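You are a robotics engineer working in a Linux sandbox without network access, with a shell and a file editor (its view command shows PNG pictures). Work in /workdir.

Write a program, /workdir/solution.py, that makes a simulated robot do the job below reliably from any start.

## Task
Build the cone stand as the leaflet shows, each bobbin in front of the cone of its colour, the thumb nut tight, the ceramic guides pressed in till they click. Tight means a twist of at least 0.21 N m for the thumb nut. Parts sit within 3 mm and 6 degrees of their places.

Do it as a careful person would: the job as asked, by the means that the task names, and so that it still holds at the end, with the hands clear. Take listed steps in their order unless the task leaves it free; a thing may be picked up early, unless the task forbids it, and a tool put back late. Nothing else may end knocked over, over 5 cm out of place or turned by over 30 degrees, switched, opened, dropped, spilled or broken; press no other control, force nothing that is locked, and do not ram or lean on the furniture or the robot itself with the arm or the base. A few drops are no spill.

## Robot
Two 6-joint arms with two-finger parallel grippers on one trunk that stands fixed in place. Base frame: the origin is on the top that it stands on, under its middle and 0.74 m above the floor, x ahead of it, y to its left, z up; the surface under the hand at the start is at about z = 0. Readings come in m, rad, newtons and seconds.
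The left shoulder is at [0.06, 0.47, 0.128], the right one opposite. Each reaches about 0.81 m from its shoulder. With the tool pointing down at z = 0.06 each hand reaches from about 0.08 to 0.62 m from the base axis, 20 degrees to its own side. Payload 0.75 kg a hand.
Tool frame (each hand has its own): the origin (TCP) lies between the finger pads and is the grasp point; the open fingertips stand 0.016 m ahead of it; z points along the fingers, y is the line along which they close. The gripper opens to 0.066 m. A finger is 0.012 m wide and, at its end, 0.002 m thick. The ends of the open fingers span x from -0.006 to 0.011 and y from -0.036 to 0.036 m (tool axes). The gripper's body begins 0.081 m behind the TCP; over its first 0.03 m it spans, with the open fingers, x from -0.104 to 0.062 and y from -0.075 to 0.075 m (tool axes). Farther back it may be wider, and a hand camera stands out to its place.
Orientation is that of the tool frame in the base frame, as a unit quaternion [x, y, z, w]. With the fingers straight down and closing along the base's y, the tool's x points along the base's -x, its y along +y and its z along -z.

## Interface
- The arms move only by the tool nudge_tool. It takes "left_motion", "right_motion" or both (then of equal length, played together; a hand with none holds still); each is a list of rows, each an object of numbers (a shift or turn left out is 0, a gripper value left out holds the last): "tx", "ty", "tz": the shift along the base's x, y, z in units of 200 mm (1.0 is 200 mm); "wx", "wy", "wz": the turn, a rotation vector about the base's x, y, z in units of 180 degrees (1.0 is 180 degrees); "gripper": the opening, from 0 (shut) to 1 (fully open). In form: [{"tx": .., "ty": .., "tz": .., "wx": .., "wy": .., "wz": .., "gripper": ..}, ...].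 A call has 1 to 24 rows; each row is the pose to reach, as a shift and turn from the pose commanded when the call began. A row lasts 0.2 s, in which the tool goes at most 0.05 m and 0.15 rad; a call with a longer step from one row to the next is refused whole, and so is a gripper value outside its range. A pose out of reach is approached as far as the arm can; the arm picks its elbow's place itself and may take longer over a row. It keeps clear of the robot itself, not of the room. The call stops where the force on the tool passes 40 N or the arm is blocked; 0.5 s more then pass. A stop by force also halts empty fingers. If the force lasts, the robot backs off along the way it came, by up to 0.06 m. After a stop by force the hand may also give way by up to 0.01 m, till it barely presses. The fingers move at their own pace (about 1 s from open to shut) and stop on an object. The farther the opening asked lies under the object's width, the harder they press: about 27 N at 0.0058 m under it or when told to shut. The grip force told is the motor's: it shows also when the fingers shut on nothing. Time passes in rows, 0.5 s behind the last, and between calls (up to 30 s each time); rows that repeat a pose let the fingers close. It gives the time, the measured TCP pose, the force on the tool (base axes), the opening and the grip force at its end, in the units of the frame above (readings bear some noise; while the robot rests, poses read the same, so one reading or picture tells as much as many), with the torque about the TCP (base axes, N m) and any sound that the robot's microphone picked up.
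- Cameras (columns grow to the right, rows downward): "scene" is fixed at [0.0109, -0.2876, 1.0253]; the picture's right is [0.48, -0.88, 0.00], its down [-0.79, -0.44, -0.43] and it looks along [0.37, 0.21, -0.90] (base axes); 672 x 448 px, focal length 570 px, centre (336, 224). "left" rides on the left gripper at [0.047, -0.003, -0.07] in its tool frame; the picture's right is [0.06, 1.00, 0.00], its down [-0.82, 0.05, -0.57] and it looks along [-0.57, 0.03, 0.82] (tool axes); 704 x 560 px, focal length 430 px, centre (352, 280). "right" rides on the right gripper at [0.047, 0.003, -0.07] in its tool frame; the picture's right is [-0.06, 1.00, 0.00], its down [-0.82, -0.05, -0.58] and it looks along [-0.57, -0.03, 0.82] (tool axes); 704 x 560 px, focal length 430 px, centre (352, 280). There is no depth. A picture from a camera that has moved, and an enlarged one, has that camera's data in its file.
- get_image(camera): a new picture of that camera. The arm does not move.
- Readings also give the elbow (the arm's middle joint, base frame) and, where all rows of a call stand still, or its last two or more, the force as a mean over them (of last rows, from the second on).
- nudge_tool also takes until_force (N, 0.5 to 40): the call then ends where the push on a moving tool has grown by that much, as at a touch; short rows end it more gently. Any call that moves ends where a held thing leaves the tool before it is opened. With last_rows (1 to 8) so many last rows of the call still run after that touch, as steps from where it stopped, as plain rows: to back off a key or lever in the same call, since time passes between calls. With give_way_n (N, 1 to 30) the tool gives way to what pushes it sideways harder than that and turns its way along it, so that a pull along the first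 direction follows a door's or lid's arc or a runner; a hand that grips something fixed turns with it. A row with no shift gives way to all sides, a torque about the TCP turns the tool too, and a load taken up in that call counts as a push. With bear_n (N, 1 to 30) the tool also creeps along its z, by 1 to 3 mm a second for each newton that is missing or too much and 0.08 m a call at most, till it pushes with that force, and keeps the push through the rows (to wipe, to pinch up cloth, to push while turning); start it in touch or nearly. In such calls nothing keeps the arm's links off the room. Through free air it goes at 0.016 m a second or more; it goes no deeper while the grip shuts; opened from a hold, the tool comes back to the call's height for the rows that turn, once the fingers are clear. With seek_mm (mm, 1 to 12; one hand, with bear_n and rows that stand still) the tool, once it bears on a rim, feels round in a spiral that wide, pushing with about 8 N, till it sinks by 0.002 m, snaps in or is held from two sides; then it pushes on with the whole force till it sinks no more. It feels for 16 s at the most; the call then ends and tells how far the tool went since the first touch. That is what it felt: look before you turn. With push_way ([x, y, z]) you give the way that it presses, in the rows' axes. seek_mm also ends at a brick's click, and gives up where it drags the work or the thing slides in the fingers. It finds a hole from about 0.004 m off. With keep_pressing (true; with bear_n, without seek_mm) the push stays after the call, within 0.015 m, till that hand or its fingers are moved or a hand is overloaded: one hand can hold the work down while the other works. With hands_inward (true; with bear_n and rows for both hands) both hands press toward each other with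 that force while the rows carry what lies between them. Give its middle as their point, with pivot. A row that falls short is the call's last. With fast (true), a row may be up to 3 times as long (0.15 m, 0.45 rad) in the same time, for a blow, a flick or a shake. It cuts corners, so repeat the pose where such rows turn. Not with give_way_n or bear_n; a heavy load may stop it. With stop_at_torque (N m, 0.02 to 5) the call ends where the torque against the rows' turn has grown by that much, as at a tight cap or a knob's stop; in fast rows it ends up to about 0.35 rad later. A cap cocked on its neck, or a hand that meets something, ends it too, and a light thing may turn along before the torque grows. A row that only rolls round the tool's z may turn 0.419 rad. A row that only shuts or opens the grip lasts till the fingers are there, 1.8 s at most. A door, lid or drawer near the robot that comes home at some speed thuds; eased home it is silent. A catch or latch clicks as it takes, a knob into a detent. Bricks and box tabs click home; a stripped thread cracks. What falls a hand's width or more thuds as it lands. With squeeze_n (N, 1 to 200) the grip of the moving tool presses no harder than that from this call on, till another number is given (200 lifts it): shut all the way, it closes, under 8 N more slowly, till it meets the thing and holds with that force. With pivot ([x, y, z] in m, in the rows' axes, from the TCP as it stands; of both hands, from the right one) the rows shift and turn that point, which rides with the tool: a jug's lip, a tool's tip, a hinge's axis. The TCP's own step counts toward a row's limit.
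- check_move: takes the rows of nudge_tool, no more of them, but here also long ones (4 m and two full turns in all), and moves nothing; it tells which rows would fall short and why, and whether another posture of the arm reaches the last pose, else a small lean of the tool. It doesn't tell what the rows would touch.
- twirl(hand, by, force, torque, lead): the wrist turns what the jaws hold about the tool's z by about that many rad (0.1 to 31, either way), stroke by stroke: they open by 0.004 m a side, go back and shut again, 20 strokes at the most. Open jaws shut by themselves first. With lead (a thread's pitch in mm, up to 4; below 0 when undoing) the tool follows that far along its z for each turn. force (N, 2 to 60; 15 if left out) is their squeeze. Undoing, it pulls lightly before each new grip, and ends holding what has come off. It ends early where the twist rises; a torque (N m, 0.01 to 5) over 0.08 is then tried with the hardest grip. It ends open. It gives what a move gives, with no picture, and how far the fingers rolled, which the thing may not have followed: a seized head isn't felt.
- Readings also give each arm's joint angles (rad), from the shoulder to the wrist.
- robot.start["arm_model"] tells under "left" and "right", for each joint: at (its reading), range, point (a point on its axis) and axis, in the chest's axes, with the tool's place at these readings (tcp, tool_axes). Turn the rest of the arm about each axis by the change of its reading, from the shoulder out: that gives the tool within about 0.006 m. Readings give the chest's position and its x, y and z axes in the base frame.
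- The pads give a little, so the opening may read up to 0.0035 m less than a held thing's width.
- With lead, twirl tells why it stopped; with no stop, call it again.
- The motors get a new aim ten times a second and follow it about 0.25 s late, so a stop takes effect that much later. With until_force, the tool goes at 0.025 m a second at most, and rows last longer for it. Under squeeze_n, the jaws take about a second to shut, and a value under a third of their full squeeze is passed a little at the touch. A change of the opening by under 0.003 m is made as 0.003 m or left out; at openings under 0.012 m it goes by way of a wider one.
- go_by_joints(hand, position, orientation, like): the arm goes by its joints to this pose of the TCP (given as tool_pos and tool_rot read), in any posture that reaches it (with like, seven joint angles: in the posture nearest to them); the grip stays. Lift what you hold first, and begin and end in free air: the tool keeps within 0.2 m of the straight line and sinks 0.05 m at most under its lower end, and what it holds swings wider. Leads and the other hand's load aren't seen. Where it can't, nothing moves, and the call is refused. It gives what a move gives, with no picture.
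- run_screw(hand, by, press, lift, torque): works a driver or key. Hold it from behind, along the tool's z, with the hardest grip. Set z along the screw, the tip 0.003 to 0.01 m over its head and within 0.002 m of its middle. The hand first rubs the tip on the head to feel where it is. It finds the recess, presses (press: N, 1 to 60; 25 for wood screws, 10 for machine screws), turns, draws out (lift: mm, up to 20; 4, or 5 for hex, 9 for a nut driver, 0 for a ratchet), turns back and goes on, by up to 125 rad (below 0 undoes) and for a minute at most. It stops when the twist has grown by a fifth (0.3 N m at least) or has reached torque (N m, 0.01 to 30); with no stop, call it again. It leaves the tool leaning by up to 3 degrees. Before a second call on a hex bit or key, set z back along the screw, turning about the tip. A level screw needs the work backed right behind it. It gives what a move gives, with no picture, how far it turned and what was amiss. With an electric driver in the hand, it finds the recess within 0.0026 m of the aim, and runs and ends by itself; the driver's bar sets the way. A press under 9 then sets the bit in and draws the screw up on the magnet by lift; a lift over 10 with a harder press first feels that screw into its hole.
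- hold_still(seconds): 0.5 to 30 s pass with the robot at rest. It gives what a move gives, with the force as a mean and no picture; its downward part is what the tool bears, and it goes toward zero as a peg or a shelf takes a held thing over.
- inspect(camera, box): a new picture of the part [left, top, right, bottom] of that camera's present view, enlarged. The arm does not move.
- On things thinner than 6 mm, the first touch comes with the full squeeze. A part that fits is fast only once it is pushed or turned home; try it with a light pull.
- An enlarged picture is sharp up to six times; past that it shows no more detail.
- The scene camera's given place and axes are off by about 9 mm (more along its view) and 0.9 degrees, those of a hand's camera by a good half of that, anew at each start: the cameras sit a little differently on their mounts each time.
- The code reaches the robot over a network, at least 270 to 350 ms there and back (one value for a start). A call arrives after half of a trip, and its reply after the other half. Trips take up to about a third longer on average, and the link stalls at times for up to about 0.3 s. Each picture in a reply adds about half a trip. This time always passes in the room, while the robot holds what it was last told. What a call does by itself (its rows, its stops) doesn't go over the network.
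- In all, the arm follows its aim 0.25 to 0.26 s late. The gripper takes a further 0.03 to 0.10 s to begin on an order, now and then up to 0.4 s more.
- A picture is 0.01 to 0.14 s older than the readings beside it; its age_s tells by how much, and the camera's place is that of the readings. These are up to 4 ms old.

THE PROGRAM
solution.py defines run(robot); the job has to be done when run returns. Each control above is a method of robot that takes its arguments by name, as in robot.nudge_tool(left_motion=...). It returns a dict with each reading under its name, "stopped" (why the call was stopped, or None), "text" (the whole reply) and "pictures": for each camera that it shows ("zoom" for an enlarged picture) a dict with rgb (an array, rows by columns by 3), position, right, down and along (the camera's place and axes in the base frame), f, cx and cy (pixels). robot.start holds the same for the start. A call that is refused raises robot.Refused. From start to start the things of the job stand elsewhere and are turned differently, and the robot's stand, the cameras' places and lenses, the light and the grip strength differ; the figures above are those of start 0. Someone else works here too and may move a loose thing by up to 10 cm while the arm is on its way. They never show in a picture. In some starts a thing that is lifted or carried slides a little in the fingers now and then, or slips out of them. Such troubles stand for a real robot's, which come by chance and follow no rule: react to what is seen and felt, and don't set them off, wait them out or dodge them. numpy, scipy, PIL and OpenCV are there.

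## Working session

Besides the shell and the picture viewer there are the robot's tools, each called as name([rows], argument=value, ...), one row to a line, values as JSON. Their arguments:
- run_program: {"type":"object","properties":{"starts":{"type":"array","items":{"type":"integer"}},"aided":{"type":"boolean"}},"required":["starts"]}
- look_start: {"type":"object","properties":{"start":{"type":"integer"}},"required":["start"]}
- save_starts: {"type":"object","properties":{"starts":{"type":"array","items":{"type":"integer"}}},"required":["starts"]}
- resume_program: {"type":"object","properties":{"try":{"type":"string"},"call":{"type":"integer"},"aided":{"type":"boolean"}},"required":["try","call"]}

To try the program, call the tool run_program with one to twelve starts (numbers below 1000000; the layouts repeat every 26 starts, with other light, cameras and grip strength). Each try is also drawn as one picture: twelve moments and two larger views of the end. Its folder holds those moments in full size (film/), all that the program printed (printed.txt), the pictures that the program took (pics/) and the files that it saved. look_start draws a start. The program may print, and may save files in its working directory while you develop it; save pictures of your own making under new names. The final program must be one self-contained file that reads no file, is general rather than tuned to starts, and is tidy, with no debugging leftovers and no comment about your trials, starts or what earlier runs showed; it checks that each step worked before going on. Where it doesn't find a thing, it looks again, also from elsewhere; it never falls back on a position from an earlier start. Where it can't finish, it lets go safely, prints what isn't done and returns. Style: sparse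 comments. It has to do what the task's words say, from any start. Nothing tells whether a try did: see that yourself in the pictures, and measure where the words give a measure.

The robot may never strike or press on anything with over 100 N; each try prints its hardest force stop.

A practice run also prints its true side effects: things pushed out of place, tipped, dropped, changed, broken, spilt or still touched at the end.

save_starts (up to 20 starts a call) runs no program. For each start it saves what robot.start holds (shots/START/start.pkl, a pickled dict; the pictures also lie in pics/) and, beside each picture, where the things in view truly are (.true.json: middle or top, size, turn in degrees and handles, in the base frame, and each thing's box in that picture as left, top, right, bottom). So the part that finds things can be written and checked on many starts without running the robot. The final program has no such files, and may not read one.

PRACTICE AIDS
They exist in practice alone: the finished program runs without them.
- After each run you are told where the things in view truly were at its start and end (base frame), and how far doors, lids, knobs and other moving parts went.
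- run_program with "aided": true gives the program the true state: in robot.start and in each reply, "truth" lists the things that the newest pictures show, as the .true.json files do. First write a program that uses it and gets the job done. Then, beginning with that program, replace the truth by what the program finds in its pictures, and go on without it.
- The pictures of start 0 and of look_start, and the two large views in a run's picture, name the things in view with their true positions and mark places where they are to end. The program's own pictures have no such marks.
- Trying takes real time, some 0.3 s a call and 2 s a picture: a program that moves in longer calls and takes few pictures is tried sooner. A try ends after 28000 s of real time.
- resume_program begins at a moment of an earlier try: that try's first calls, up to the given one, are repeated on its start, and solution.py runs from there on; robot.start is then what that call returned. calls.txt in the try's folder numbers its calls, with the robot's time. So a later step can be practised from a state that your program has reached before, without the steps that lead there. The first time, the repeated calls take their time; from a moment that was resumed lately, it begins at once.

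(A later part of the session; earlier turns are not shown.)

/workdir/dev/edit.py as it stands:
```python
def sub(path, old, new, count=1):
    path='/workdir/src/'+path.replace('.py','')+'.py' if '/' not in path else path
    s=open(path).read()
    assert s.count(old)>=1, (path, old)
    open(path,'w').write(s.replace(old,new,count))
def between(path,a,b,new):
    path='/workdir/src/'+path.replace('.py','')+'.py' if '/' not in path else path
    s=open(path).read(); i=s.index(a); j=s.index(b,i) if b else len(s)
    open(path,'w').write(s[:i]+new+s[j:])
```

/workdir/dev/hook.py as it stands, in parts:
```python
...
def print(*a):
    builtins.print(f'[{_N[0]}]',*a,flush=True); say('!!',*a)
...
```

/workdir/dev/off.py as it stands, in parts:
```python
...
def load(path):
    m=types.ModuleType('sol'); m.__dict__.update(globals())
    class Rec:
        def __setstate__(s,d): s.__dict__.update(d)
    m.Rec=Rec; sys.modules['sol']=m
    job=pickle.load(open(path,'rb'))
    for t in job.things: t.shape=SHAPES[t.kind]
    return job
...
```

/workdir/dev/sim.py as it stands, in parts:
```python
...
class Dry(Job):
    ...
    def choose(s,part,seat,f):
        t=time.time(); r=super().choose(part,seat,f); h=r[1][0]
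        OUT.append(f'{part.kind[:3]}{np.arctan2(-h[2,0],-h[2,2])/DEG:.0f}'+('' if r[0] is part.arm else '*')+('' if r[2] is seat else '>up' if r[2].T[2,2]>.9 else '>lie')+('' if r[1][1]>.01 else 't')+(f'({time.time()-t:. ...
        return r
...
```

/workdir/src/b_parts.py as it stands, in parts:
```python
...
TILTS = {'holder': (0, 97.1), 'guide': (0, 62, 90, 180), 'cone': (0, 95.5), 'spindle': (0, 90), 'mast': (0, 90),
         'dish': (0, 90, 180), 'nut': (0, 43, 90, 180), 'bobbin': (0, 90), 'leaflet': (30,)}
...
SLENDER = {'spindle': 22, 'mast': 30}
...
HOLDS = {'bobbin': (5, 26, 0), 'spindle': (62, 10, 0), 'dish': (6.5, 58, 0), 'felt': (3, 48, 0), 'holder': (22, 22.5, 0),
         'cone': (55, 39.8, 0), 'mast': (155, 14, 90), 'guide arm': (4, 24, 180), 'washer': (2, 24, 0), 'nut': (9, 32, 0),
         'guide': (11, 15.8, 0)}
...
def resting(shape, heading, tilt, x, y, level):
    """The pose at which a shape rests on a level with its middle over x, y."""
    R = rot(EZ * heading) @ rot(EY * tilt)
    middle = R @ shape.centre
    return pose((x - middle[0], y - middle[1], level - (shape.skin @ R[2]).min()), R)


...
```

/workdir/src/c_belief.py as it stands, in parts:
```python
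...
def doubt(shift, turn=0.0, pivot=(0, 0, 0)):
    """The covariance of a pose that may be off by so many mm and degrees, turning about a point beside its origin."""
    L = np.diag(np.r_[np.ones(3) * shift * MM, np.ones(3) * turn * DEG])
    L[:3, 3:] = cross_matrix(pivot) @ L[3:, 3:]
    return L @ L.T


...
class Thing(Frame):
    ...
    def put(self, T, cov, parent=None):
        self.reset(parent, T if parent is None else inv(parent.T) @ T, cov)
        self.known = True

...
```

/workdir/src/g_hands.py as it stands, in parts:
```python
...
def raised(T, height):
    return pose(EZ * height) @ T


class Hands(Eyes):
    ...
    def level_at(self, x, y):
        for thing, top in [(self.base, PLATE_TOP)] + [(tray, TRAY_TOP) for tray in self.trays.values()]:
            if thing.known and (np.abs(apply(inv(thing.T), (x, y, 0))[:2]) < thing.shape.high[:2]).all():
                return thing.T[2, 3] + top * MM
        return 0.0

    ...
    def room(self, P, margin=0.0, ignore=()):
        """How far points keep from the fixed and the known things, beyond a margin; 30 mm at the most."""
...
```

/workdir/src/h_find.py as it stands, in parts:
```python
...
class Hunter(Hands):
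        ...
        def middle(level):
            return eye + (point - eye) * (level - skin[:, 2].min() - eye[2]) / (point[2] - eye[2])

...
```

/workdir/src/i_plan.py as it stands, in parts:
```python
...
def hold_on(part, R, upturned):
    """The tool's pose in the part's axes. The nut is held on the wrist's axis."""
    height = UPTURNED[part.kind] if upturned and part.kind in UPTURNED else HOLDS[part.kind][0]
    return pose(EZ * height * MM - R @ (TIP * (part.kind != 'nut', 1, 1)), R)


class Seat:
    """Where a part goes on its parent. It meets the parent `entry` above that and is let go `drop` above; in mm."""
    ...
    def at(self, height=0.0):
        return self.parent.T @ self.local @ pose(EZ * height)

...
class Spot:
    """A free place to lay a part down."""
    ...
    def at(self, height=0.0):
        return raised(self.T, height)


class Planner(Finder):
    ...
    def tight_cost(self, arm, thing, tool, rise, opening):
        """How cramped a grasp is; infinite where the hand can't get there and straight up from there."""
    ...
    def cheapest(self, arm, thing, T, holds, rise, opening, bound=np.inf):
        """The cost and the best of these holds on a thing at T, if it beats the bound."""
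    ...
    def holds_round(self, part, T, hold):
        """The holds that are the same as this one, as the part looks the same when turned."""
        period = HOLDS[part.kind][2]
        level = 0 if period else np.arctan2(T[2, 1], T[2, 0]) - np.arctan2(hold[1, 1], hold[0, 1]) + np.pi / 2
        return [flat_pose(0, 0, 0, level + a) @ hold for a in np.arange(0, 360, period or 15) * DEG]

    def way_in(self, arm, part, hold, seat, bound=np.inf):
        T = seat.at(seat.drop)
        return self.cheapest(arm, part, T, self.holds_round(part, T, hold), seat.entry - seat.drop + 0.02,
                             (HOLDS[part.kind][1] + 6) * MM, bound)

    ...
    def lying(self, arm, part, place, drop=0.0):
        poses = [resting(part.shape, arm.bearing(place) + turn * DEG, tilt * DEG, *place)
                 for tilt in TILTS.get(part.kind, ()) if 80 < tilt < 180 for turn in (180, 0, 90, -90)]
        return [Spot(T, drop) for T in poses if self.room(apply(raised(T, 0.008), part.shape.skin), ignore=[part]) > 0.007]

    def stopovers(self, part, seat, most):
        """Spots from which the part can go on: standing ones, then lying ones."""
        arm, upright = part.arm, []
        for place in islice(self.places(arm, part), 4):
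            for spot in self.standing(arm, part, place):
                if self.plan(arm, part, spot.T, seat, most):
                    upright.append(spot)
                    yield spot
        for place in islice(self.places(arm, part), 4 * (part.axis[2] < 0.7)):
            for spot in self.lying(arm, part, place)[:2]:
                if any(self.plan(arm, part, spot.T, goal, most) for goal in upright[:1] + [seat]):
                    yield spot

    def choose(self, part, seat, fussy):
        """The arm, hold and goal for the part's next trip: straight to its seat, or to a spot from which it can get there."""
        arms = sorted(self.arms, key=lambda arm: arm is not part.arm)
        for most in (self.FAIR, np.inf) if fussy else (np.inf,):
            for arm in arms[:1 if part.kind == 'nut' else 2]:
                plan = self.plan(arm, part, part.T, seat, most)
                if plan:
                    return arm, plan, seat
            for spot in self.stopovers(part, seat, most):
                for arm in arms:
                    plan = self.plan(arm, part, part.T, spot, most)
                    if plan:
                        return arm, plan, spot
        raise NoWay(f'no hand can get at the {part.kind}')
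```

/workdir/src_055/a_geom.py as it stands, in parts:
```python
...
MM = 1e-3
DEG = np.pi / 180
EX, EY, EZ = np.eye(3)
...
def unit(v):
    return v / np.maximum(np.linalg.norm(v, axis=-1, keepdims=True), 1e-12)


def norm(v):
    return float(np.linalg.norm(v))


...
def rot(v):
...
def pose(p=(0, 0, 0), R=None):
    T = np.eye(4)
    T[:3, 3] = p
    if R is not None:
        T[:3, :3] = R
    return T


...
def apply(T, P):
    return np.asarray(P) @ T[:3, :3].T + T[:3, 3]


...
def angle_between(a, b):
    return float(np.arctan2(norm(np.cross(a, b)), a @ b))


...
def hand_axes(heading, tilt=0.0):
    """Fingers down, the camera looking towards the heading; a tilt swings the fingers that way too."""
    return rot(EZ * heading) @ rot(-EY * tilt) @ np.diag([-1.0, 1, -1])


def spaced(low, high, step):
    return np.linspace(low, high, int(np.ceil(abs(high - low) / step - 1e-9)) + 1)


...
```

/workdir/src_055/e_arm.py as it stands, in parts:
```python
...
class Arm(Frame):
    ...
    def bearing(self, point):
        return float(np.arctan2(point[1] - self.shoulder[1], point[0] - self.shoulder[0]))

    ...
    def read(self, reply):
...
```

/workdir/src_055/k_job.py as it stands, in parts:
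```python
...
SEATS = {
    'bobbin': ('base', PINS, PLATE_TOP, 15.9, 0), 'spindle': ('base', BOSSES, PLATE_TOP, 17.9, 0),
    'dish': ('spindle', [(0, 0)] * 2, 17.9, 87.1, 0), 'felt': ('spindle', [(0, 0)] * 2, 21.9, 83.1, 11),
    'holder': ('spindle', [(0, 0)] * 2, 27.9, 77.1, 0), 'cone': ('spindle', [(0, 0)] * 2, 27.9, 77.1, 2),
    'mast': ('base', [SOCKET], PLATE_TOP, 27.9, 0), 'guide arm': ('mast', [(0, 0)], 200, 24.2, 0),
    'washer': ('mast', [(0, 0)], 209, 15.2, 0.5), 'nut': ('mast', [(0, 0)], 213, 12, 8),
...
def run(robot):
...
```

```bash
cd /workdir; awk '/DROP spindle/,0' runs/057_start343/log.txt | cut -c1-170 | head -60; awk '/DROP guide arm/,0' runs/057_start347/log.txt | cut -c1-170 | head -24; ls runs/057_start343/ck runs/057_start347/ck
```

```text
!! DROP spindle [350.  37. 131.]
  216 grip 16.7
  217 grip 0.0
!! the spindle slipped in the fingers; trying again
  218 grip 0.0
  219 grip 18.1
  [222] track 0.84 z1.2 0.7s base82 left91 bobb65 spin72 dish91 dish82 hold65 cone85 cone73 MISS spindle 0.10 MISS felt 0.29
   [223] trials spindle n2 0.9s []
   [223] trials spindle n4 0.7s [(np.float64(0.2), 17)]
   [223] try_part spindle at [322.  51.  20.] 3.3s
   [224] trials spindle n2 0.4s []
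   [224] trials spindle n5 0.5s []
   [224] try_part spindle at [498. -11.  20.] 1.8s
   [225] trials spindle n6 1.2s [(np.float64(0.21), 90)]
   [225] trials spindle n6 0.5s []
   [225] try_part spindle at [508. -91.  20.] 2.4s
  [225] not found spindle
   [226] trials spindle n6 2.2s [(np.float64(0.35), 90), (np.float64(0.2), 1)]
   [226] trials spindle n6 0.9s []
   [226] try_part spindle at [320.  51.  20.] 4.5s
   [227] trials spindle n6 1.2s []
   [227] trials spindle n6 0.6s []
   [227] try_part spindle at [500. -13.  20.] 2.8s
   [228] trials spindle n6 1.2s []
   [228] trials spindle n6 0.5s []
   [228] try_part spindle at [508. -95.  20.] 2.3s
  [228] not found spindle
  [230] track 0.87 z1.1 1.0s base86 left90 spin73 dish90 dish90 felt47 hold61 hold78 cone87 cone76 MISS spindle 0.15 MISS felt 0.11
   [231] trials spindle n6 1.9s [(np.float64(0.32), 0)]
   [231] trials spindle n6 0.9s [(np.float64(0.45), 37), (np.float64(0.24), 62)]
   [231] try_part spindle at [330.  48.  20.] 4.2s
   [232] trials spindle n5 1.4s []
   [232] trials spindle n6 0.8s []
   [232] try_part spindle at [328. 114.  20.] 3.3s
   [233] trials spindle n6 0.9s [(np.float64(0.62), 90), (np.float64(0.61), 90), (np.float64(0.47), 92), (np.float64(0.29), 90)]
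   [233] trials spindle n6 0.4s []
   [233] try_part spindle at [480. -28.  20.] 2.0s
  [233] FOUND spindle [507. -51.  22.] tilt 90 steel
    off [357.4  51.1   8.8] tilt 90.1
plan spindle right Spot tilt -75 take 88 at [507. -51.  22.] 1.1s
  [236] recheck moved spindle [18.29 -0.44 -1.78] [-1.53  0.36 -0.48] score 0.72
  [236] track 0.80 z2.4 0.3s left82 spin71 hold81 cone71 cone78
      237 go miss [-0.6 -0.1  1.6] [-0.3  0.2  0. ] F [-9. -7. -1.] 24.6
  [238] track 0.61 z3.8 0.4s left71 spin54 hold59
      239 go miss [-1.7  2.   0. ] [0.1 0.1 0.4] F [-1.  0.  1.] 24.3
      240 go miss [-0.8  0.5 -0.3] [0.1 0.2 0.2] F [-4. -2.  0.] 24.3
      241 go miss [ 0.1 -0.3 -0.3] [-0.1  0.  -0. ] F [0. 1. 2.] 24.3
  242 grip 0.0
!! the fingers closed to 0 mm on the spindle; trying again
  243 grip 18.1
  [247] track 0.77 z0.9 0.5s spin65 hold82 MISS spindle 0.38
   [248] trials spindle n6 0.9s [(np.float64(0.17), 90), (np.float64(0.04), 114)]
   [248] trials spindle n6 0.5s [(np.float64(-0.01), 128)]
   [248] try_part spindle at [525. -55.  20.] 2.2s
   [249] trials spindle n4 0.5s [(np.float64(0.24), 90), (np.float64(0.16), 90)]
   [249] trials spindle n6 0.4s []
   [249] try_part spindle at [501.   5.  20.] 1.7s
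   [250] trials spindle n2 0.3s [(np.float64(0.26), 90), (np.float64(0.26), 90)]
   [250] trials spindle n4 0.3s [(np.float64(0.09), 113), (np.float64(0.05), 20)]
   [250] try_part spindle at [581. -87.  20.] 1.3s
!! DROP guide arm [ 273. -143.  231.]
!! >> nudge_tool None thud
  398 grip 31.4
  399 grip 0.0
!! the guide arm slipped in the fingers; trying again
  400 grip 0.0
  401 grip 31.9
  [404] track 0.84 z1.6 0.7s base77 left93 righ79 mast62 guid83 dish84 cone80
   [405] trials guide arm n1 0.6s [(np.float64(0.75), 23)]
   [405] try_part guide arm at [ 273. -142.   20.] 1.3s
  [405] FOUND guide arm [ 269. -142.    8.] tilt 23 steel
    off [  21.3  105.5 -210.7] tilt 23.4
  [407] track 0.87 z0.7 0.4s base80 left89 righ85 guid81 wash81 nut81 dish80 cone78
   [407] trials leaflet n4 1.7s [(np.float64(0.29), 30), (np.float64(0.28), 30), (np.float64(0.25), 30), (np.float64(0.18), 30)]
  [409] track 0.87 z1.3 0.7s base80 left90 righ90 guid83 dish85 felt66 cone77
   [409] trials leaflet n4 1.4s [(np.float64(0.93), 30), (np.float64(0.4), 30), (np.float64(0.35), 30), (np.float64(0.21), 30)]
!! no hand can get at the guide arm; trying again
  410 grip 65.9
  [413] track 0.84 z0.8 0.5s base78 left93 righ77 bobb65 mast55 guid86 guid77 dish90 cone87
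    off [  21.3  105.5 -210.7] tilt 23.1
  [415] track 0.85 z0.5 0.5s base79 left89 righ88 guid70 wash78 nut81 dish74 cone71
   [415] trials leaflet n4 0.9s [(np.float64(0.91), 30), (np.float64(0.66), 30), (np.float64(0.23), 30), (np.float64(0.24), 30)]
  [417] track 0.85 z1.2 0.4s base68 left94 righ93 guid83 nut85 dish75 felt50 cone73
   [417] trials leaflet n3 0.9s [(np.float64(0.75), 30), (np.float64(0.49), 30), (np.float64(0.35), 30)]
runs/057_start343/ck:
0018_hunt18.pk
0023_hunt19.pk
0026_hunt19.pk
0031_hunt19.pk
0036_hunt19.pk
0041_hunt19.pk
0046_hunt19.pk
0051_hunt19.pk
0056_hunt19.pk
0061_hunt19.pk
0066_hunt19.pk
0071_hunt19.pk
0076_hunt19.pk
0081_hunt19.pk
0086_hunt19.pk
0089_base.pkl
0110_bobbin0.pkl
0165_bobbin1.pkl
0202_spindle0.pkl
0222_hunt12.pk
0225_hunt12.pk
0230_hunt12.pk
0247_hunt12.pk
0250_hunt12.pk
0255_hunt12.pk
0268_hunt12.pk
0271_hunt12.pk
0286_hunt12.pk
0289_hunt12.pk
0304_hunt12.pk
0307_hunt12.pk
0322_hunt12.pk
0325_hunt12.pk
0340_hunt12.pk
0343_hunt12.pk
0358_hunt12.pk
0361_hunt12.pk
0376_hunt12.pk
0379_hunt12.pk

runs/057_start347/ck:
0011_hunt4.pk
0019_hunt15.pk
0022_base.pkl
0048_bobbin0.pkl
0071_bobbin1.pkl
0096_spindle0.pkl
0124_spindle1.pkl
0165_dish0.pkl
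0188_dish1.pkl
0210_felt0.pkl
0233_felt1.pkl
0255_holder0.pkl
0282_holder1.pkl
0303_cone0.pkl
0329_cone1.pkl
0362_mast0.pkl
0387_guidearm0.pkl
0404_hunt7.pk
```

```bash
cd /workdir; awk '/DROP spindle/,0' runs/057_start343/log.txt | cut -c1-170 | sed -n 61,110p | grep -E "FOUND|try_part|track"; python3 - <<'E'
import cv2,numpy as np
ims=[cv2.imread(f'/workdir/runs/{r}/ov/{n:04d}.jpg') for r,n in (('057_start343',230),('057_start343',233),('057_start343',238),('057_start343',255),('057_start347',404),('057_start347',413))]
ims=[cv2.resize(i,(528,420)) for i in ims]
cv2.imwrite('/workdir/v/a.png',np.vstack([np.hstack(ims[:3]),np.hstack(ims[3:])]))
E
```

```text
   [251] try_part spindle at [525. -55.  20.] 2.3s
   [252] try_part spindle at [501.   5.  20.] 1.7s
   [253] try_part spindle at [577. -93.  20.] 1.1s
  [255] track 0.81 z1.4 0.5s left87 righ87 spin66 hold75 cone88 MISS spindle 0.27
   [256] try_part spindle at [525. -56.  20.] 2.1s
   [257] try_part spindle at [ 553. -114.   20.] 1.9s
   [258] try_part spindle at [517.   8.  20.] 2.6s
  [258] FOUND spindle [531.   7.   7.] tilt 90 steel
  [261] track 0.80 z1.6 0.5s base90 left87 righ85 nut74 spin45 spin58 dish82 hold80 MISS felt 0.36
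  [263] track 0.75 z0.9 0.7s base87 left91 spin43 spin66 felt52 felt47 hold70 cone86 cone81
  [268] track 0.85 z1.3 0.6s left85 spin90 hold78 MISS spindle 0.38
   [269] try_part spindle at [531.   7.  20.] 3.2s
   [270] try_part spindle at [541. -57.  20.] 2.9s
   [271] try_part spindle at [589.  35.  20.] 2.9s
   [272] try_part spindle at [531.   7.  20.] 2.9s
   [273] try_part spindle at [539. -57.  20.] 2.4s
   [274] try_part spindle at [591.  31.  20.] 2.2s
```

View /workdir/v/a.png

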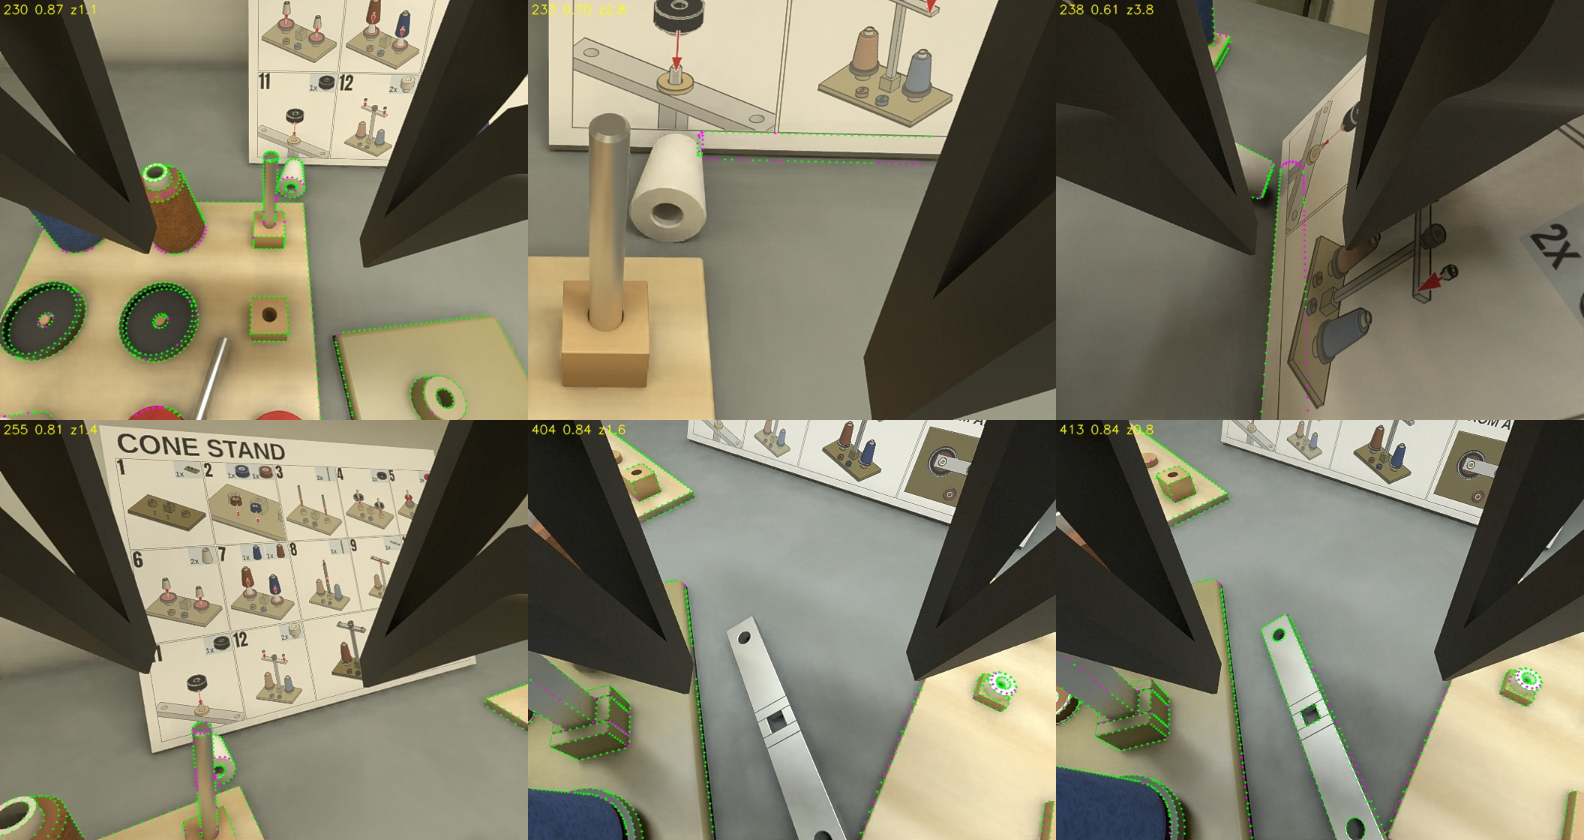

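```bash
cd /workdir; cat dev/cover.py; echo ------; cat dev/cover2.py; cat src/a_geom.py | sed -n 1,110p
```

```text
exec(open('/workdir/dev/off.py').read())
import random
run=sys.argv[1]; N=int(sys.argv[2]); kinds=sys.argv[3].split(',')
rng=np.random.default_rng(int(sys.argv[4]) if len(sys.argv)>4 else 0)
for kind in kinds:
    side=len(SEATS[kind][1])-1
    ck=glob.glob(f'/workdir/runs/{run}/ck/*_{kind.replace(" ","")}{side}.pkl')[0]
    J=load(ck); part=[t for t in J.things if t.kind==kind and not t.fitted][0]
    parent, places, z, entry, drop = SEATS[kind]
    seat = Seat(J.placed[parent, side if parent == 'spindle' else 0], *places[side], z, entry, drop)
    a,b=part.middle[:2].copy(),seat.at()[:2,3].copy(); back=J.back; fails=[]; n=0; t0=time.time(); stop=0
    while n<N:
        part.known=False; J.back=back
        p=a+(b-a)*rng.random()+rng.normal(size=2)*rng.choice([0.03,0.07,0.12])
        if not (0.0<p[0]<0.62 and abs(p[1])<0.62) or (p[0]>0.52 and -0.3<p[1]<0.1): continue
        tilts=[t for t in TILTS.get(kind,(0,)) if not (kind in SLENDER and t==0) and not (kind=='dish' and t==90)]
        tilt=rng.choice(tilts)
        T=resting(part.shape,rng.random()*6.28,tilt*DEG,*p,J.level_at(*p))
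        if J.room(apply(raised(T,.001),part.shape.skin),ignore=['leaflet'])<0: continue
        part.put(T,doubt(1,1)); n+=1
        J.back += max(0.005 - J.leaflet_room(apply(T, part.shape.skin)).min(), 0)
        if len(sys.argv)>5: J.back=0.7
        try: r=J.choose(part,seat,True); stop+=r[2] is not seat
        except NoWay: fails.append((*np.round(p*1e3).astype(int).tolist(),float(tilt),round(J.room(apply(raised(T,.004),part.shape.skin)+EZ*0,ignore=[part,'leaflet'])*1e3)))
    print(kind,f'{len(fails)}/{N} stop {stop} {time.time()-t0:.0f}s base',np.round(J.base.middle[:2]*1e3),fails,flush=True)
------
exec(open('/workdir/dev/off.py').read())
N=int(sys.argv[1]); kinds=sys.argv[2].split(',')
rng=np.random.default_rng(1)
runs=sorted(glob.glob('/workdir/runs/05[25]_*'))
for kind in kinds:
    side=len(SEATS[kind][1])-1; fails=[]; n=0; t0=time.time(); stop=0; tot=0
    while n<N:
        run=rng.choice(runs); side=rng.integers(len(SEATS[kind][1]))
        ck=glob.glob(f'{run}/ck/*_{kind.replace(" ","")}{side}.pkl')
        if not ck: continue
        J=load(ck[0]); part=[t for t in J.things if t.kind==kind and not t.fitted][0]
        parent, places, z, entry, drop = SEATS[kind]
        seat = Seat(J.placed[parent, side if parent == 'spindle' else 0], *places[side], z, entry, drop)
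        part.known=False
        for _ in range(10):
            p=part.middle[:2]+rot(EZ*rng.random()*6.28)[0,:2]*rng.uniform(.04,.1)
            T=resting(part.shape,yaw_of(part.T),0,*p,J.level_at(*p))
            if (p[0]>0.51 and -0.3<p[1]<0.1) or J.room(apply(raised(T,.011),part.shape.skin),ignore=['leaflet'])<.01: continue
            if len({J.level_at(*q[:2]) for q in apply(T,part.shape.skin)[::7]})>1: continue
            break
        else: continue
        part.put(T,doubt(1,1)); n+=1
        J.back += max(0.005 - J.leaflet_room(apply(T, part.shape.skin)).min(), 0)
        try: r=J.choose(part,seat,True); stop+=r[2] is not seat
        except NoWay:
            J.back=0.7
            try: J.choose(part,seat,True); w='wall'
            except NoWay: w='else'
            fails.append((run[-3:],*np.round(p*1e3).astype(int).tolist(),w))
    print(kind,f'{len(fails)}/{N} stop {stop} {time.time()-t0:.0f}s',*[' '.join(map(str,f))+';' for f in fails],flush=True)
"""Builds the cone stand with two arms, steering by model fits in the hand cameras."""
import math
from itertools import islice, product

import cv2
import numpy as np
from scipy.ndimage import map_coordinates
from scipy.spatial.transform import Rotation

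MM = 1e-3
DEG = np.pi / 180
EX, EY, EZ = np.eye(3)


# ---------------------------------------------------------------- poses

def unit(v):
    return v / np.maximum(np.linalg.norm(v, axis=-1, keepdims=True), 1e-12)


def norm(v):
    return float(np.linalg.norm(v))


def wrap(a, period=2 * np.pi):
    return (a + period / 2) % period - period / 2


def rot(v):
    x, y, z = map(float, v)
    angle = math.sqrt(x * x + y * y + z * z) + 1e-12
    c, s, k = math.cos(angle), math.sin(angle) / angle, 2 * (math.sin(angle / 2) / angle) ** 2
    return np.array([[c + k * x * x, k * x * y - s * z, k * x * z + s * y],
                     [k * x * y + s * z, c + k * y * y, k * y * z - s * x],
                     [k * x * z - s * y, k * y * z + s * x, c + k * z * z]])


def rotvec(R):
    return Rotation.from_matrix(R).as_rotvec()


def pose(p=(0, 0, 0), R=None):
    T = np.eye(4)
    T[:3, 3] = p
    if R is not None:
        T[:3, :3] = R
    return T


def inv(T):
    return pose(-T[:3, :3].T @ T[:3, 3], T[:3, :3].T)


def apply(T, P):
    return np.asarray(P) @ T[:3, :3].T + T[:3, 3]


def shifted(T, d):
    """Shifts by d[:3] and turns by d[3:] about the pose's own origin, in the outer axes."""
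    return pose(T[:3, 3] + d[:3], rot(d[3:]) @ T[:3, :3])


def gap(A, B):
    """The step that takes B to A."""
    return np.r_[A[:3, 3] - B[:3, 3], rotvec(A[:3, :3] @ B[:3, :3].T)]


def flat_pose(x, y, z, yaw=0.0):
    return pose((x, y, z), rot(EZ * yaw))


def yaw_of(T):
    return float(np.arctan2(T[1, 0], T[0, 0]))


def turn_onto(a, b):
    axis = np.cross(a, b)
    angle = np.arctan2(norm(axis), a @ b)
    if norm(axis) < 1e-9:
        axis = np.cross(a, EX if abs(a[0]) < 0.9 else EY)
    return rot(unit(axis) * angle)


def angle_between(a, b):
    return float(np.arctan2(norm(np.cross(a, b)), a @ b))


def cross_matrix(v):
    return np.array([[0, -v[2], v[1]], [v[2], 0, -v[0]], [-v[1], v[0], 0]])


def hand_axes(heading, tilt=0.0):
    """Fingers down, the camera looking towards the heading; a tilt swings the fingers that way too."""
    return rot(EZ * heading) @ rot(-EY * tilt) @ np.diag([-1.0, 1, -1])


def spaced(low, high, step):
    return np.linspace(low, high, int(np.ceil(abs(high - low) / step - 1e-9)) + 1)


# ---------------------------------------------------------------- solids

class Lathe:
    """A solid of revolution about z. Profile rows are (radius, height, edge weight) in mm, run anticlockwise."""

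    def __init__(self, profile, at=(0, 0, 0)):
        rows = np.array(profile, float)
        self.r, self.z, self.weight = rows[:, 0] * MM, rows[:, 1] * MM, rows[:, 2]
        self.at = np.array(at, float) * MM
        self.dr, self.dz = np.roll(self.r, -1) - self.r, np.roll(self.z, -1) - self.z
```

```bash
cd /workdir; export OMP_NUM_THREADS=1; cp -r src src_057; cat > dev/cover3.py <<'E'
"""collects unplannable placements"""
exec(open('/workdir/dev/off.py').read())
seed=int(sys.argv[1]); secs=float(sys.argv[2]); rng=np.random.default_rng(seed)
runs=sorted(glob.glob('/workdir/runs/057_*')); t0=time.time(); n=0; fails=[]
kinds=['bobbin','spindle','dish','felt','holder','cone','mast','guide arm','washer','nut','guide']
while time.time()-t0<secs:
    kind=rng.choice(kinds); run=rng.choice(runs); side=int(rng.integers(len(SEATS[kind][1])))
    ck=glob.glob(f'{run}/ck/*_{kind.replace(" ","")}{side}.pkl')
    if not ck: continue
    J=load(ck[0]); part=[t for t in J.things if t.kind==kind and not t.fitted][0]
    parent, places, z, entry, drop = SEATS[kind]
    seat = Seat(J.placed[parent, side if parent == 'spindle' else 0], *places[side], z, entry, drop)
    part.known=False; J.back=rng.uniform(.515,.55); a,b=part.middle[:2].copy(),seat.at()[:2,3].copy()
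    for _ in range(10):
        p=(a+(b-a)*rng.random()+rng.normal(size=2)*.05) if rng.random()<.5 else a+rot(EZ*rng.random()*6.28)[0,:2]*rng.uniform(.04,.1)
        tilt=rng.choice([t for t in TILTS.get(kind,(0,)) if not (kind in SLENDER and t==0) and not (kind=='dish' and t==90)])
        T=resting(part.shape,rng.random()*6.28,tilt*DEG,*p,J.level_at(*p))
        if J.room(apply(raised(T,.001),part.shape.skin))>=0: break
    else: continue
    part.put(T,doubt(1,1)); n+=1
    try: J.choose(part,seat,False)
    except NoWay:
        fails.append((ck[0],str(kind),side,T,J.back)); print(n,run[-3:],kind,np.round(p*1e3),tilt,round(J.back*1e3),flush=True)
        pickle.dump(fails,open(f'/workdir/dev/fails{seed}.pkl','wb'))
print(len(fails),'of',n)
E
(python3 dev/cover3.py 1 500 > /tmp/a.txt 2>&1 & python3 dev/cover3.py 2 500 > /tmp/b.txt 2>&1; wait); cat /tmp/a.txt /tmp/b.txt
```

```text
70 351 spindle [372. 187.] 90 520
108 351 mast [ 409. -430.] 90 537
126 349 spindle [367.  23.] 90 541
132 347 guide arm [ 237. -195.] 0 548
155 347 mast [ 445. -347.] 90 539
165 348 dish [323. -38.] 180 521
191 340 nut [ 519. -258.] 180 541
211 345 washer [192. -50.] 0 535
216 344 guide arm [ 242. -195.] 0 545
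241 349 guide [330.  16.] 180 524
250 348 mast [ 437. -552.] 90 530
255 348 mast [ 424. -468.] 90 540
12 of 262
58 340 nut [ 413. -294.] 180 521
73 351 guide arm [133. -99.] 0 536
75 345 spindle [448.  69.] 90 534
89 345 guide arm [ 141. -170.] 0 545
102 346 dish [344. 261.] 180 535
107 342 guide arm [ 179. -374.] 0 515
127 349 washer [248. -43.] 0 533
192 340 mast [ 443. -349.] 90 521
215 346 guide arm [ 230. -160.] 0 529
218 347 guide arm [ 214. -111.] 0 525
231 340 bobbin [ 434. -279.] 90 528
237 341 mast [ 417. -491.] 90 515
243 350 spindle [474.  12.] 90 537
255 346 dish [311. 365.] 180 523
271 351 mast [ 174. -102.] 90 533
281 350 guide arm [ 221. -173.] 0 517
16 of 287
```

```bash
cd /workdir; export OMP_NUM_THREADS=1; python3 - <<'E'
exec(open('/workdir/dev/edit.py').read())
sub('i_plan','''    def choose(self, part, seat, fussy):
''','''    def shoves(self, part):
        """Ways to push a part towards a free place with shut fingertips: the arm, the tool's first pose and the step."""
        P, middle = apply(part.T, part.shape.skin), part.middle
        goals = np.array([place[:2] for arm in self.arms for place in islice(self.places(arm, part), 3)] or [(0.3, 0)])
        ways = [rot(EZ * heading * DEG)[:, 0] for heading in range(0, 360, 20)]
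        holds = [pose(-R @ (4, 0, 16.7) * MM, R) for tilt in (0, 20, 40) for heading in range(0, 360, 30)
                 for R in [hand_axes(heading * DEG, tilt * DEG)]]
        for way in sorted(ways, key=lambda way: np.linalg.norm((middle + 0.04 * way)[:2] - goals, axis=1).min()):
            free = [s for s in (0.015, 0.03, 0.045) if all(self.room(P + way * t + 2 * MM * EZ, ignore=[part]) > 0 for t in spaced(0, s, 0.015)[1:])]
            across = (P - middle) @ np.cross(EZ, way)
            for aside, arm in product((0, 0.6 * across.max(), 0.6 * across.min()) if free else (), self.arms):
                behind = P[np.abs(across - aside) < 6 * MM]
                start = middle + aside * np.cross(EZ, way) + way * (((behind - middle) @ way).min() - 0.009)
                start[2] = max(behind[:, 2].min(), self.level_at(*start[:2])) + 2.5 * MM
                step = way * (free[-1] + 0.005)
                hold = self.cheapest(arm, None, pose(start), holds, 0.04, 0)[1]
                if hold is not None and all(self.tight_cost(arm, part, pose(start + share * step) @ hold, 0.04, 0) < np.inf for share in (0.5, 1)):
                    yield arm, pose(start) @ hold, step

    def choose(self, part, seat, fussy):
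''')
E
cat > dev/cover4.py <<'E'
exec(open('/workdir/dev/off.py').read())
for ck,kind,side,T,back in pickle.load(open(f'/workdir/dev/fails{sys.argv[1]}.pkl','rb')):
    J=load(ck); part=[t for t in J.things if t.kind==kind and not t.fitted][0]; J.back=back
    parent, places, z, entry, drop = SEATS[kind]
    seat = Seat(J.placed[parent, side if parent == 'spindle' else 0], *places[side], z, entry, drop)
    part.put(T,doubt(1,1)); out=[]; t0=time.time()
    for n in range(4):
        s=next(J.shoves(part),None)
        if s is None: out.append('none'); break
        arm,tool,step=s; out.append(f'{arm.name[0]}{np.round(step[:2]*1e3)}')
        T=pose(step-unit(step)*.005)@part.T; P=apply(T,part.shape.skin)
        part.known=False; lev=max(J.level_at(*q[:2]) for q in P[::5]); T=raised(T,lev-P[:,2].min()); part.put(T,doubt(1,1))
        try: J.choose(part,seat,False); out.append('OK'); break
        except NoWay: pass
    print(ck.split('/')[3][-3:],kind,*out,f'{time.time()-t0:.0f}s',flush=True)
E
(timeout 560 python3 dev/cover4.py 1 > /tmp/a.txt 2>&1 & timeout 560 python3 dev/cover4.py 2 > /tmp/b.txt 2>&1; wait); cat /tmp/a.txt /tmp/b.txt
```

```text
351 spindle l[-47. -17.] OK 2s
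351 mast r[ -9. -49.] OK 1s
349 spindle l[ -9. -49.] OK 1s
347 guide arm r[38. 32.] OK 0s
347 mast r[-10. -17.] OK 1s
348 dish r[ -9. -49.] l[-25. -43.] r[47. 17.] l[-47. -17.] 168s
340 nut r[-10. -17.] r[ -9. -49.] r[ -9. -49.] r[  9. -49.] 53s
345 washer none 6s
344 guide arm r[-47. -17.] OK 1s
349 guide l[-25.  43.] l[-9. 49.] l[ 9. 49.] l[-9. 49.] 234s
348 mast r[-19.  -7.] r[15. 13.] r[-25. -43.] OK 5s
348 mast r[19. -7.] r[-19.   7.] r[19. -7.] r[-19.   7.] 7s
340 nut r[  3. -20.] r[ -9. -49.] r[ -9. -49.] r[  9. -49.] 68s
351 guide arm r[ -9. -49.] OK 2s
345 spindle l[ 3. 20.] l[ 10. -17.] l[ 15. -13.] OK 33s
345 guide arm r[ 47. -17.] OK 1s
346 dish l[-33.  12.] l[-27.  22.] none 57s
342 guide arm r[ 10. -17.] none 8s
349 washer none 10s
340 mast none 0s
346 guide arm r[50.  0.] OK 1s
347 guide arm r[ 47. -17.] r[50.  0.] OK 6s
340 bobbin r[-47. -17.] OK 3s
341 mast r[  6. -34.] r[ -9. -49.] OK 3s
350 spindle r[  9. -49.] OK 1s
346 dish l[ -3. -20.] l[  3. -20.] l[-9. 49.] l[-20.  -0.] 106s
351 mast r[20.  0.] r[-50.  -0.] r[50.  0.] r[-50.  -0.] 35s
350 guide arm r[ 25. -43.] OK 1s
```

```bash
cd /workdir; export OMP_NUM_THREADS=1; cat > dev/cover5.py <<'E'
exec(open('/workdir/dev/off.py').read())
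for ck,kind,side,T,back in pickle.load(open(f'/workdir/dev/fails{sys.argv[1]}.pkl','rb')):
    if T[2,2]>-.9: continue
    J=load(ck); part=[t for t in J.things if t.kind==kind and not t.fitted][0]; J.back=back
    parent, places, z, entry, drop = SEATS[kind]
    seat = Seat(J.placed[parent, side if parent == 'spindle' else 0], *places[side], z, entry, drop)
    part.put(T,doubt(1,1)); arm=part.arm; t0=time.time()
    print(ck.split('/')[3][-3:],kind,np.round(part.middle*1e3),'places',[np.round(np.array(p)*1e3).astype(int).tolist() for p in islice(J.places(arm,part),4)])
    for spot in J.stopovers(part,seat,np.inf):
        print('   spot',np.round(spot.T[:3,3]*1e3),round(angle_between(spot.T[:3,2],EZ)/DEG),end=';')
    print()
    for a in J.arms:
        ok=[]
        for tilt in np.arange(-172.5,181,7.5):
            if abs(tilt)<117: continue
            hs=J.holds_round(part,T,hold_on(part,hand_axes(0.,tilt*DEG),True))
            c,h=J.cheapest(a,part,T,hs,.045,(HOLDS[kind][1]+7)*MM)
            if h is not None: ok.append(float(tilt))
        print('   ',a.name,ok,f'{time.time()-t0:.0f}s',flush=True)
E
(timeout 560 python3 dev/cover5.py 1 > /tmp/a.txt 2>&1 & timeout 560 python3 dev/cover5.py 2 > /tmp/b.txt 2>&1; wait); cat /tmp/a.txt /tmp/b.txt
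```

```text
348 dish [323. -38.   6.] places [[150, 120, 0], [390, 330, 0], [150, 210, 0], [300, 330, 0]]
   spot [150. 120.   0.] 0;   spot [390. 330.   0.] 0;   spot [150. 210.   0.] 0;   spot [300. 330.   0.] 0;   spot [151. 115.  29.] 90;   spot [395. 328.  29.] 90;   spot [148. 215.  29.] 90;   spot [295. 333.  29.] 90;
    left [-172.5, -165.0, -157.5, -150.0, -142.5, -135.0, 142.5, 150.0, 157.5, 165.0, 172.5, 180.0] 23s
    right [-172.5, -165.0, -157.5, -150.0, -142.5, -135.0, -127.5, 142.5, 150.0, 157.5, 165.0, 172.5, 180.0] 25s
340 nut [ 519. -258.    9.] places [[420, -480, 0], [420, -570, 0], [210, -210, 0], [390, -150, 0]]
   spot [ 420. -480.    0.] 0;   spot [ 420. -570.    0.] 0;   spot [ 210. -210.    0.] 0;   spot [ 390. -150.    0.] 0;   spot [ 429. -480.   16.] 90;   spot [ 429. -572.   16.] 90;   spot [ 397. -144.   16.] 90;
    left [] 10s
    right [-165.0, -157.5, 142.5, 150.0, 157.5, 165.0, 172.5] 11s
349 guide [330.  16.  17.] places [[270, -180, 0], [360, -270, 0], [390, -390, 9], [360, -180, 0]]
   spot [ 270. -180.    0.] 0;   spot [ 360. -270.    0.] 0;   spot [ 390. -390.    9.] 0;   spot [ 360. -180.    0.] 0;   spot [ 275. -174.    8.] 90;   spot [ 367. -266.    8.] 90;   spot [ 353. -274.    8.] 90;   spot [ 398. -388.   17.] 90;   spot [ 382. -392.   17.] 90;   spot [ 366. -174.    8.] 90;   spot [ 354. -186.    8.] 90;
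    left [-172.5, -157.5, -150.0, 165.0, 172.5, 180.0] 14s
    right [] 15s
340 nut [ 413. -294.   18.] places [[420, -480, 0], [420, -570, 0], [210, -210, 0], [390, -150, 0]]
   spot [ 420. -480.    0.] 0;   spot [ 420. -570.    0.] 0;   spot [ 210. -210.    0.] 0;   spot [ 390. -150.    0.] 0;   spot [ 429. -480.   16.] 90;   spot [ 429. -572.   16.] 90;   spot [ 397. -144.   16.] 90;
    left [] 9s
    right [-172.5, -165.0, -157.5, 135.0, 142.5, 150.0, 157.5, 165.0, 172.5, 180.0] 11s
346 dish [344. 261.  15.] places [[150, 120, 0], [180, 210, 0], [180, 300, 0], [330, -30, 0]]
   spot [150. 120.   0.] 0;   spot [180. 210.   0.] 0;   spot [180. 300.   0.] 0;   spot [330. -30.   0.] 0;   spot [151. 115.  29.] 90;   spot [178. 215.  29.] 90;   spot [177. 304.  29.] 90;   spot [333. -35.  29.] 90;
    left [-172.5, -165.0, -157.5, -150.0, -142.5, -135.0, -127.5, 142.5, 150.0, 157.5, 165.0, 172.5, 180.0] 17s
    right [] 17s
346 dish [311. 365.   6.] places [[150, 120, 0], [180, 210, 0], [180, 300, 0], [330, -30, 0]]
   spot [150. 120.   0.] 0;   spot [180. 210.   0.] 0;   spot [180. 300.   0.] 0;   spot [330. -30.   0.] 0;   spot [151. 115.  29.] 90;   spot [178. 215.  29.] 90;   spot [177. 304.  29.] 90;   spot [333. -35.  29.] 90;
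    left [-172.5, -165.0, -157.5, -150.0, -142.5, -135.0, -127.5, 142.5, 150.0, 157.5, 165.0, 172.5, 180.0] 17s
    right [] 17s
```

```bash
cd /workdir; export OMP_NUM_THREADS=1; cat > dev/cover6.py <<'E'
exec(open('/workdir/dev/off.py').read())
for ck,kind,side,T,back in pickle.load(open(f'/workdir/dev/fails{sys.argv[1]}.pkl','rb')):
    if T[2,2]>-.9: continue
    J=load(ck); part=[t for t in J.things if t.kind==kind and not t.fitted][0]; J.back=back
    part.put(T,doubt(1,1)); t0=time.time()
    print(ck.split('/')[3][-3:],kind,np.round(part.middle*1e3))
    for a in J.arms:
        hs=[]
        for tilt in (-150,-142.5,-135,135,142.5,150):
            c,h=J.cheapest(a,part,T,J.holds_round(part,T,hold_on(part,hand_axes(0.,tilt*DEG),True)),.045,(HOLDS[kind][1]+7)*MM)
            if h is not None: hs.append((tilt,h))
        if not hs: continue
        for place in islice(J.places(a,part),7):
            row=[]
            for drop in (0,.006):
              for turn in (180,0,90,-90):
                spot=Spot(resting(part.shape,a.bearing(place)+turn*DEG,90*DEG,*place),drop)
                ok=[t for t,h in hs if J.way_in(a,part,h,spot)[1] is not None]
                if ok: row.append(f'd{drop*1e3:.0f}t{turn}:{ok}')
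            print('   ',a.name,np.round(np.array(place)*1e3),*row)
E
(timeout 560 python3 dev/cover6.py 1 > /tmp/a.txt 2>&1 & timeout 560 python3 dev/cover6.py 2 > /tmp/b.txt 2>&1; wait); cat /tmp/a.txt /tmp/b.txt | cut -c1-200
```

```text
348 dish [323. -38.   6.]
    left [150. 120.   0.] d0t0:[-135, 142.5] d0t90:[142.5] d0t-90:[142.5] d6t0:[-135, 142.5] d6t90:[142.5] d6t-90:[142.5]
    left [390. 330.   0.] d0t0:[-135, 142.5] d0t-90:[-135, 142.5, 150] d6t0:[-135, 142.5] d6t90:[-135, 142.5] d6t-90:[-135, 142.5, 150]
    left [150. 210.   0.] d0t180:[142.5, 150] d0t90:[-135, 142.5, 150] d6t180:[-135, 142.5, 150] d6t90:[-135, 142.5, 150]
    left [300. 330.   0.] d0t180:[142.5] d0t90:[-135] d0t-90:[-135, 142.5, 150] d6t180:[142.5] d6t90:[-135] d6t-90:[-135, 142.5, 150]
    left [180. 300.   0.] d0t180:[142.5] d0t90:[-135, 142.5, 150] d0t-90:[-135, 142.5, 150] d6t180:[142.5, 150] d6t90:[-135, 142.5, 150] d6t-90:[-135, 142.5, 150]
    left [300. -60.   0.] d0t-90:[142.5] d6t-90:[142.5]
    left [390. -60.   0.] d0t90:[142.5] d6t90:[142.5]
    right [ 300. -210.    0.] d0t180:[-135, 142.5] d0t0:[-135, 142.5] d0t90:[-135, 142.5, 150] d6t180:[-135, 142.5] d6t0:[-135, 142.5] d6t90:[-135, 142.5, 150]
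    right [ 390. -240.    0.] d0t0:[142.5, 150] d0t90:[-135, 142.5, 150] d0t-90:[-135, 142.5, 150] d6t0:[-135, 142.5, 150] d6t90:[-135, 142.5, 150] d6t-90:[-135, 142.5, 150]
    right [ 300. -120.    0.] d0t0:[-135, 142.5, 150] d0t90:[-135, 142.5, 150] d6t0:[-135, 142.5, 150] d6t90:[-135, 142.5, 150] d6t-90:[142.5]
    right [ 210. -240.    0.] d0t180:[-135, 142.5, 150] d0t90:[-135, 142.5, 150] d0t-90:[-135, 142.5] d6t180:[-135, 142.5, 150] d6t90:[-135, 142.5, 150] d6t-90:[-135, 142.5, 150]
    right [ 390. -150.    0.] d0t0:[-135, 142.5, 150] d0t90:[-135, 142.5, 150] d0t-90:[-135, 142.5, 150] d6t0:[-135, 142.5, 150] d6t90:[-135, 142.5, 150] d6t-90:[-135, 142.5, 150]
    right [360. -60.   0.] d0t0:[142.5, 150] d0t90:[-135, 142.5, 150] d0t-90:[142.5] d6t0:[142.5, 150] d6t90:[-135, 142.5, 150] d6t-90:[142.5]
    right [ 150. -300.    0.] d0t180:[142.5, 150] d0t90:[142.5, 150] d0t-90:[-135, 142.5, 150] d6t180:[-135, 142.5, 150] d6t90:[142.5, 150] d6t-90:[-135, 142.5, 150]
340 nut [ 519. -258.    9.]
    right [ 420. -480.    0.] d0t0:[142.5] d0t90:[142.5] d6t0:[142.5] d6t90:[142.5, 150]
    right [ 420. -570.    0.] d0t0:[142.5] d0t90:[142.5] d0t-90:[142.5] d6t0:[142.5] d6t90:[142.5, 150] d6t-90:[142.5, 150]
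    right [ 210. -210.    0.]
    right [ 390. -150.    0.] d6t0:[142.5] d6t90:[142.5]
    right [ 330. -570.    0.] d0t180:[142.5] d0t90:[142.5] d0t-90:[142.5] d6t180:[142.5] d6t90:[142.5, 150] d6t-90:[142.5, 150]
    right [ 330. -480.    0.] d0t180:[142.5] d0t90:[142.5] d6t180:[142.5] d6t90:[142.5, 150] d6t-90:[142.5]
    right [150.  30.   0.]
349 guide [330.  16.  17.]
    left [150. 120.   0.]
    left [300. 210.   9.]
    left [390. 330.   0.]
    left [390. 210.   9.]
    left [150.  30.   0.]
    left [180. 210.   0.]
    left [300. 300.   0.]
340 nut [ 413. -294.   18.]
    right [ 420. -480.    0.] d0t0:[135, 142.5] d0t90:[135, 142.5] d6t0:[135, 142.5] d6t90:[135, 142.5, 150]
    right [ 420. -570.    0.] d0t0:[135, 142.5] d0t90:[135, 142.5] d0t-90:[135, 142.5] d6t180:[135] d6t0:[135, 142.5] d6t90:[135, 142.5, 150] d6t-90:[135, 142.5, 150]
    right [ 210. -210.    0.] d0t90:[135] d6t180:[135] d6t90:[135]
    right [ 390. -150.    0.] d0t0:[135] d0t90:[135] d6t0:[135, 142.5] d6t90:[135, 142.5]
    right [ 330. -570.    0.] d0t180:[135, 142.5] d0t90:[135, 142.5] d0t-90:[135, 142.5] d6t180:[135, 142.5] d6t90:[135, 142.5, 150] d6t-90:[135, 142.5, 150]
    right [ 330. -480.    0.] d0t180:[135, 142.5] d0t90:[135, 142.5] d0t-90:[135] d6t180:[135, 142.5] d6t90:[135, 142.5, 150] d6t-90:[135, 142.5]
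    right [150.  30.   0.]
346 dish [344. 261.  15.]
    left [150. 120.   0.] d0t0:[-135, 142.5] d0t90:[142.5] d0t-90:[142.5] d6t0:[-135, 142.5] d6t90:[142.5] d6t-90:[142.5]
    left [180. 210.   0.] d0t180:[142.5, 150] d0t90:[-135, 142.5, 150] d0t-90:[-135] d6t180:[142.5, 150] d6t90:[-135, 142.5, 150] d6t-90:[-135]
    left [180. 300.   0.] d0t180:[142.5, 150] d0t90:[-135, 142.5, 150] d0t-90:[-135, 142.5] d6t180:[142.5, 150] d6t90:[-135, 142.5, 150] d6t-90:[-135, 142.5]
    left [330. -30.   0.] d0t-90:[142.5] d6t0:[142.5] d6t-90:[142.5, 150]
    left [420. -30.   0.] d0t0:[142.5] d0t90:[142.5] d6t0:[142.5] d6t90:[142.5]
    left [ 360. -120.    0.] d0t0:[142.5] d6t0:[142.5]
    left [ 420. -180.    0.] d0t0:[142.5, 150] d6t0:[142.5, 150]
346 dish [311. 365.   6.]
    left [150. 120.   0.] d0t0:[-135, 142.5] d0t90:[142.5] d0t-90:[142.5] d6t0:[-135, 142.5] d6t90:[142.5] d6t-90:[142.5]
    left [180. 210.   0.] d0t180:[142.5, 150] d0t90:[-135, 142.5, 150] d0t-90:[-135] d6t180:[142.5, 150] d6t90:[-135, 142.5, 150] d6t-90:[-135]
    left [180. 300.   0.] d0t180:[142.5, 150] d0t90:[-135, 142.5, 150] d0t-90:[-135, 142.5] d6t180:[142.5, 150] d6t90:[-135, 142.5, 150] d6t-90:[-135, 142.5]
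    left [330. -30.   0.] d0t-90:[142.5] d6t0:[142.5] d6t-90:[142.5, 150]
    left [420. -30.   0.] d0t0:[142.5] d0t90:[142.5] d6t0:[142.5] d6t90:[142.5]
    left [ 360. -120.    0.] d0t0:[142.5] d6t0:[142.5]
    left [ 420. -180.    0.] d0t0:[142.5, 150] d6t0:[142.5, 150]
```

```bash
cd /workdir; export OMP_NUM_THREADS=1; python3 - <<'E'
exec(open('/workdir/dev/edit.py').read())
sub('i_plan',"for spot in self.lying(arm, part, place)[:2]:","for spot in self.lying(arm, part, place):")
sub('i_plan',"goals = np.array([place[:2] for arm in self.arms for place in islice(self.places(arm, part), 3)] or [(0.3, 0)])",
 "goals = np.array([place[:2] for place in islice(self.places(part.arm, part), 4)] or [(0.3, 0)])")
E
(timeout 560 python3 dev/cover4.py 1 > /tmp/a.txt 2>&1 & timeout 560 python3 dev/cover4.py 2 > /tmp/b.txt 2>&1; wait); cat /tmp/a.txt /tmp/b.txt
```

```text
351 spindle l[  3. -20.] OK 3s
351 mast r[ -9. -49.] OK 2s
349 spindle r[ 9. 49.] OK 2s
347 guide arm r[-47. -17.] OK 1s
347 mast r[-10. -17.] OK 1s
348 dish l[-15.  13.] OK 48s
340 nut r[-10.  17.] OK 5s
345 washer none 5s
344 guide arm r[-47. -17.] OK 0s
349 guide l[ 38. -32.] OK 25s
348 mast r[-19.  -7.] r[15. 13.] r[-25. -43.] OK 8s
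348 mast r[19. -7.] OK 2s
340 nut r[-9. 49.] OK 8s
351 guide arm r[ -9. -49.] OK 2s
345 spindle l[ 3. 20.] l[19.  7.] OK 35s
345 guide arm r[ 38. -32.] OK 1s
346 dish l[-33.  12.] OK 16s
342 guide arm r[ 10. -17.] none 7s
349 washer none 12s
340 mast none 0s
346 guide arm r[50.  0.] OK 1s
347 guide arm r[ 47. -17.] r[50.  0.] OK 6s
340 bobbin r[-50.  -0.] OK 1s
341 mast r[  6. -34.] r[ -9. -49.] OK 3s
350 spindle r[ 9. 49.] r[-3. 20.] none 52s
346 dish l[ -3. -20.] OK 11s
351 mast r[20.  0.] r[-50.  -0.] r[50.  0.] r[-50.  -0.] 32s
350 guide arm r[ 25. -43.] OK 1s
```

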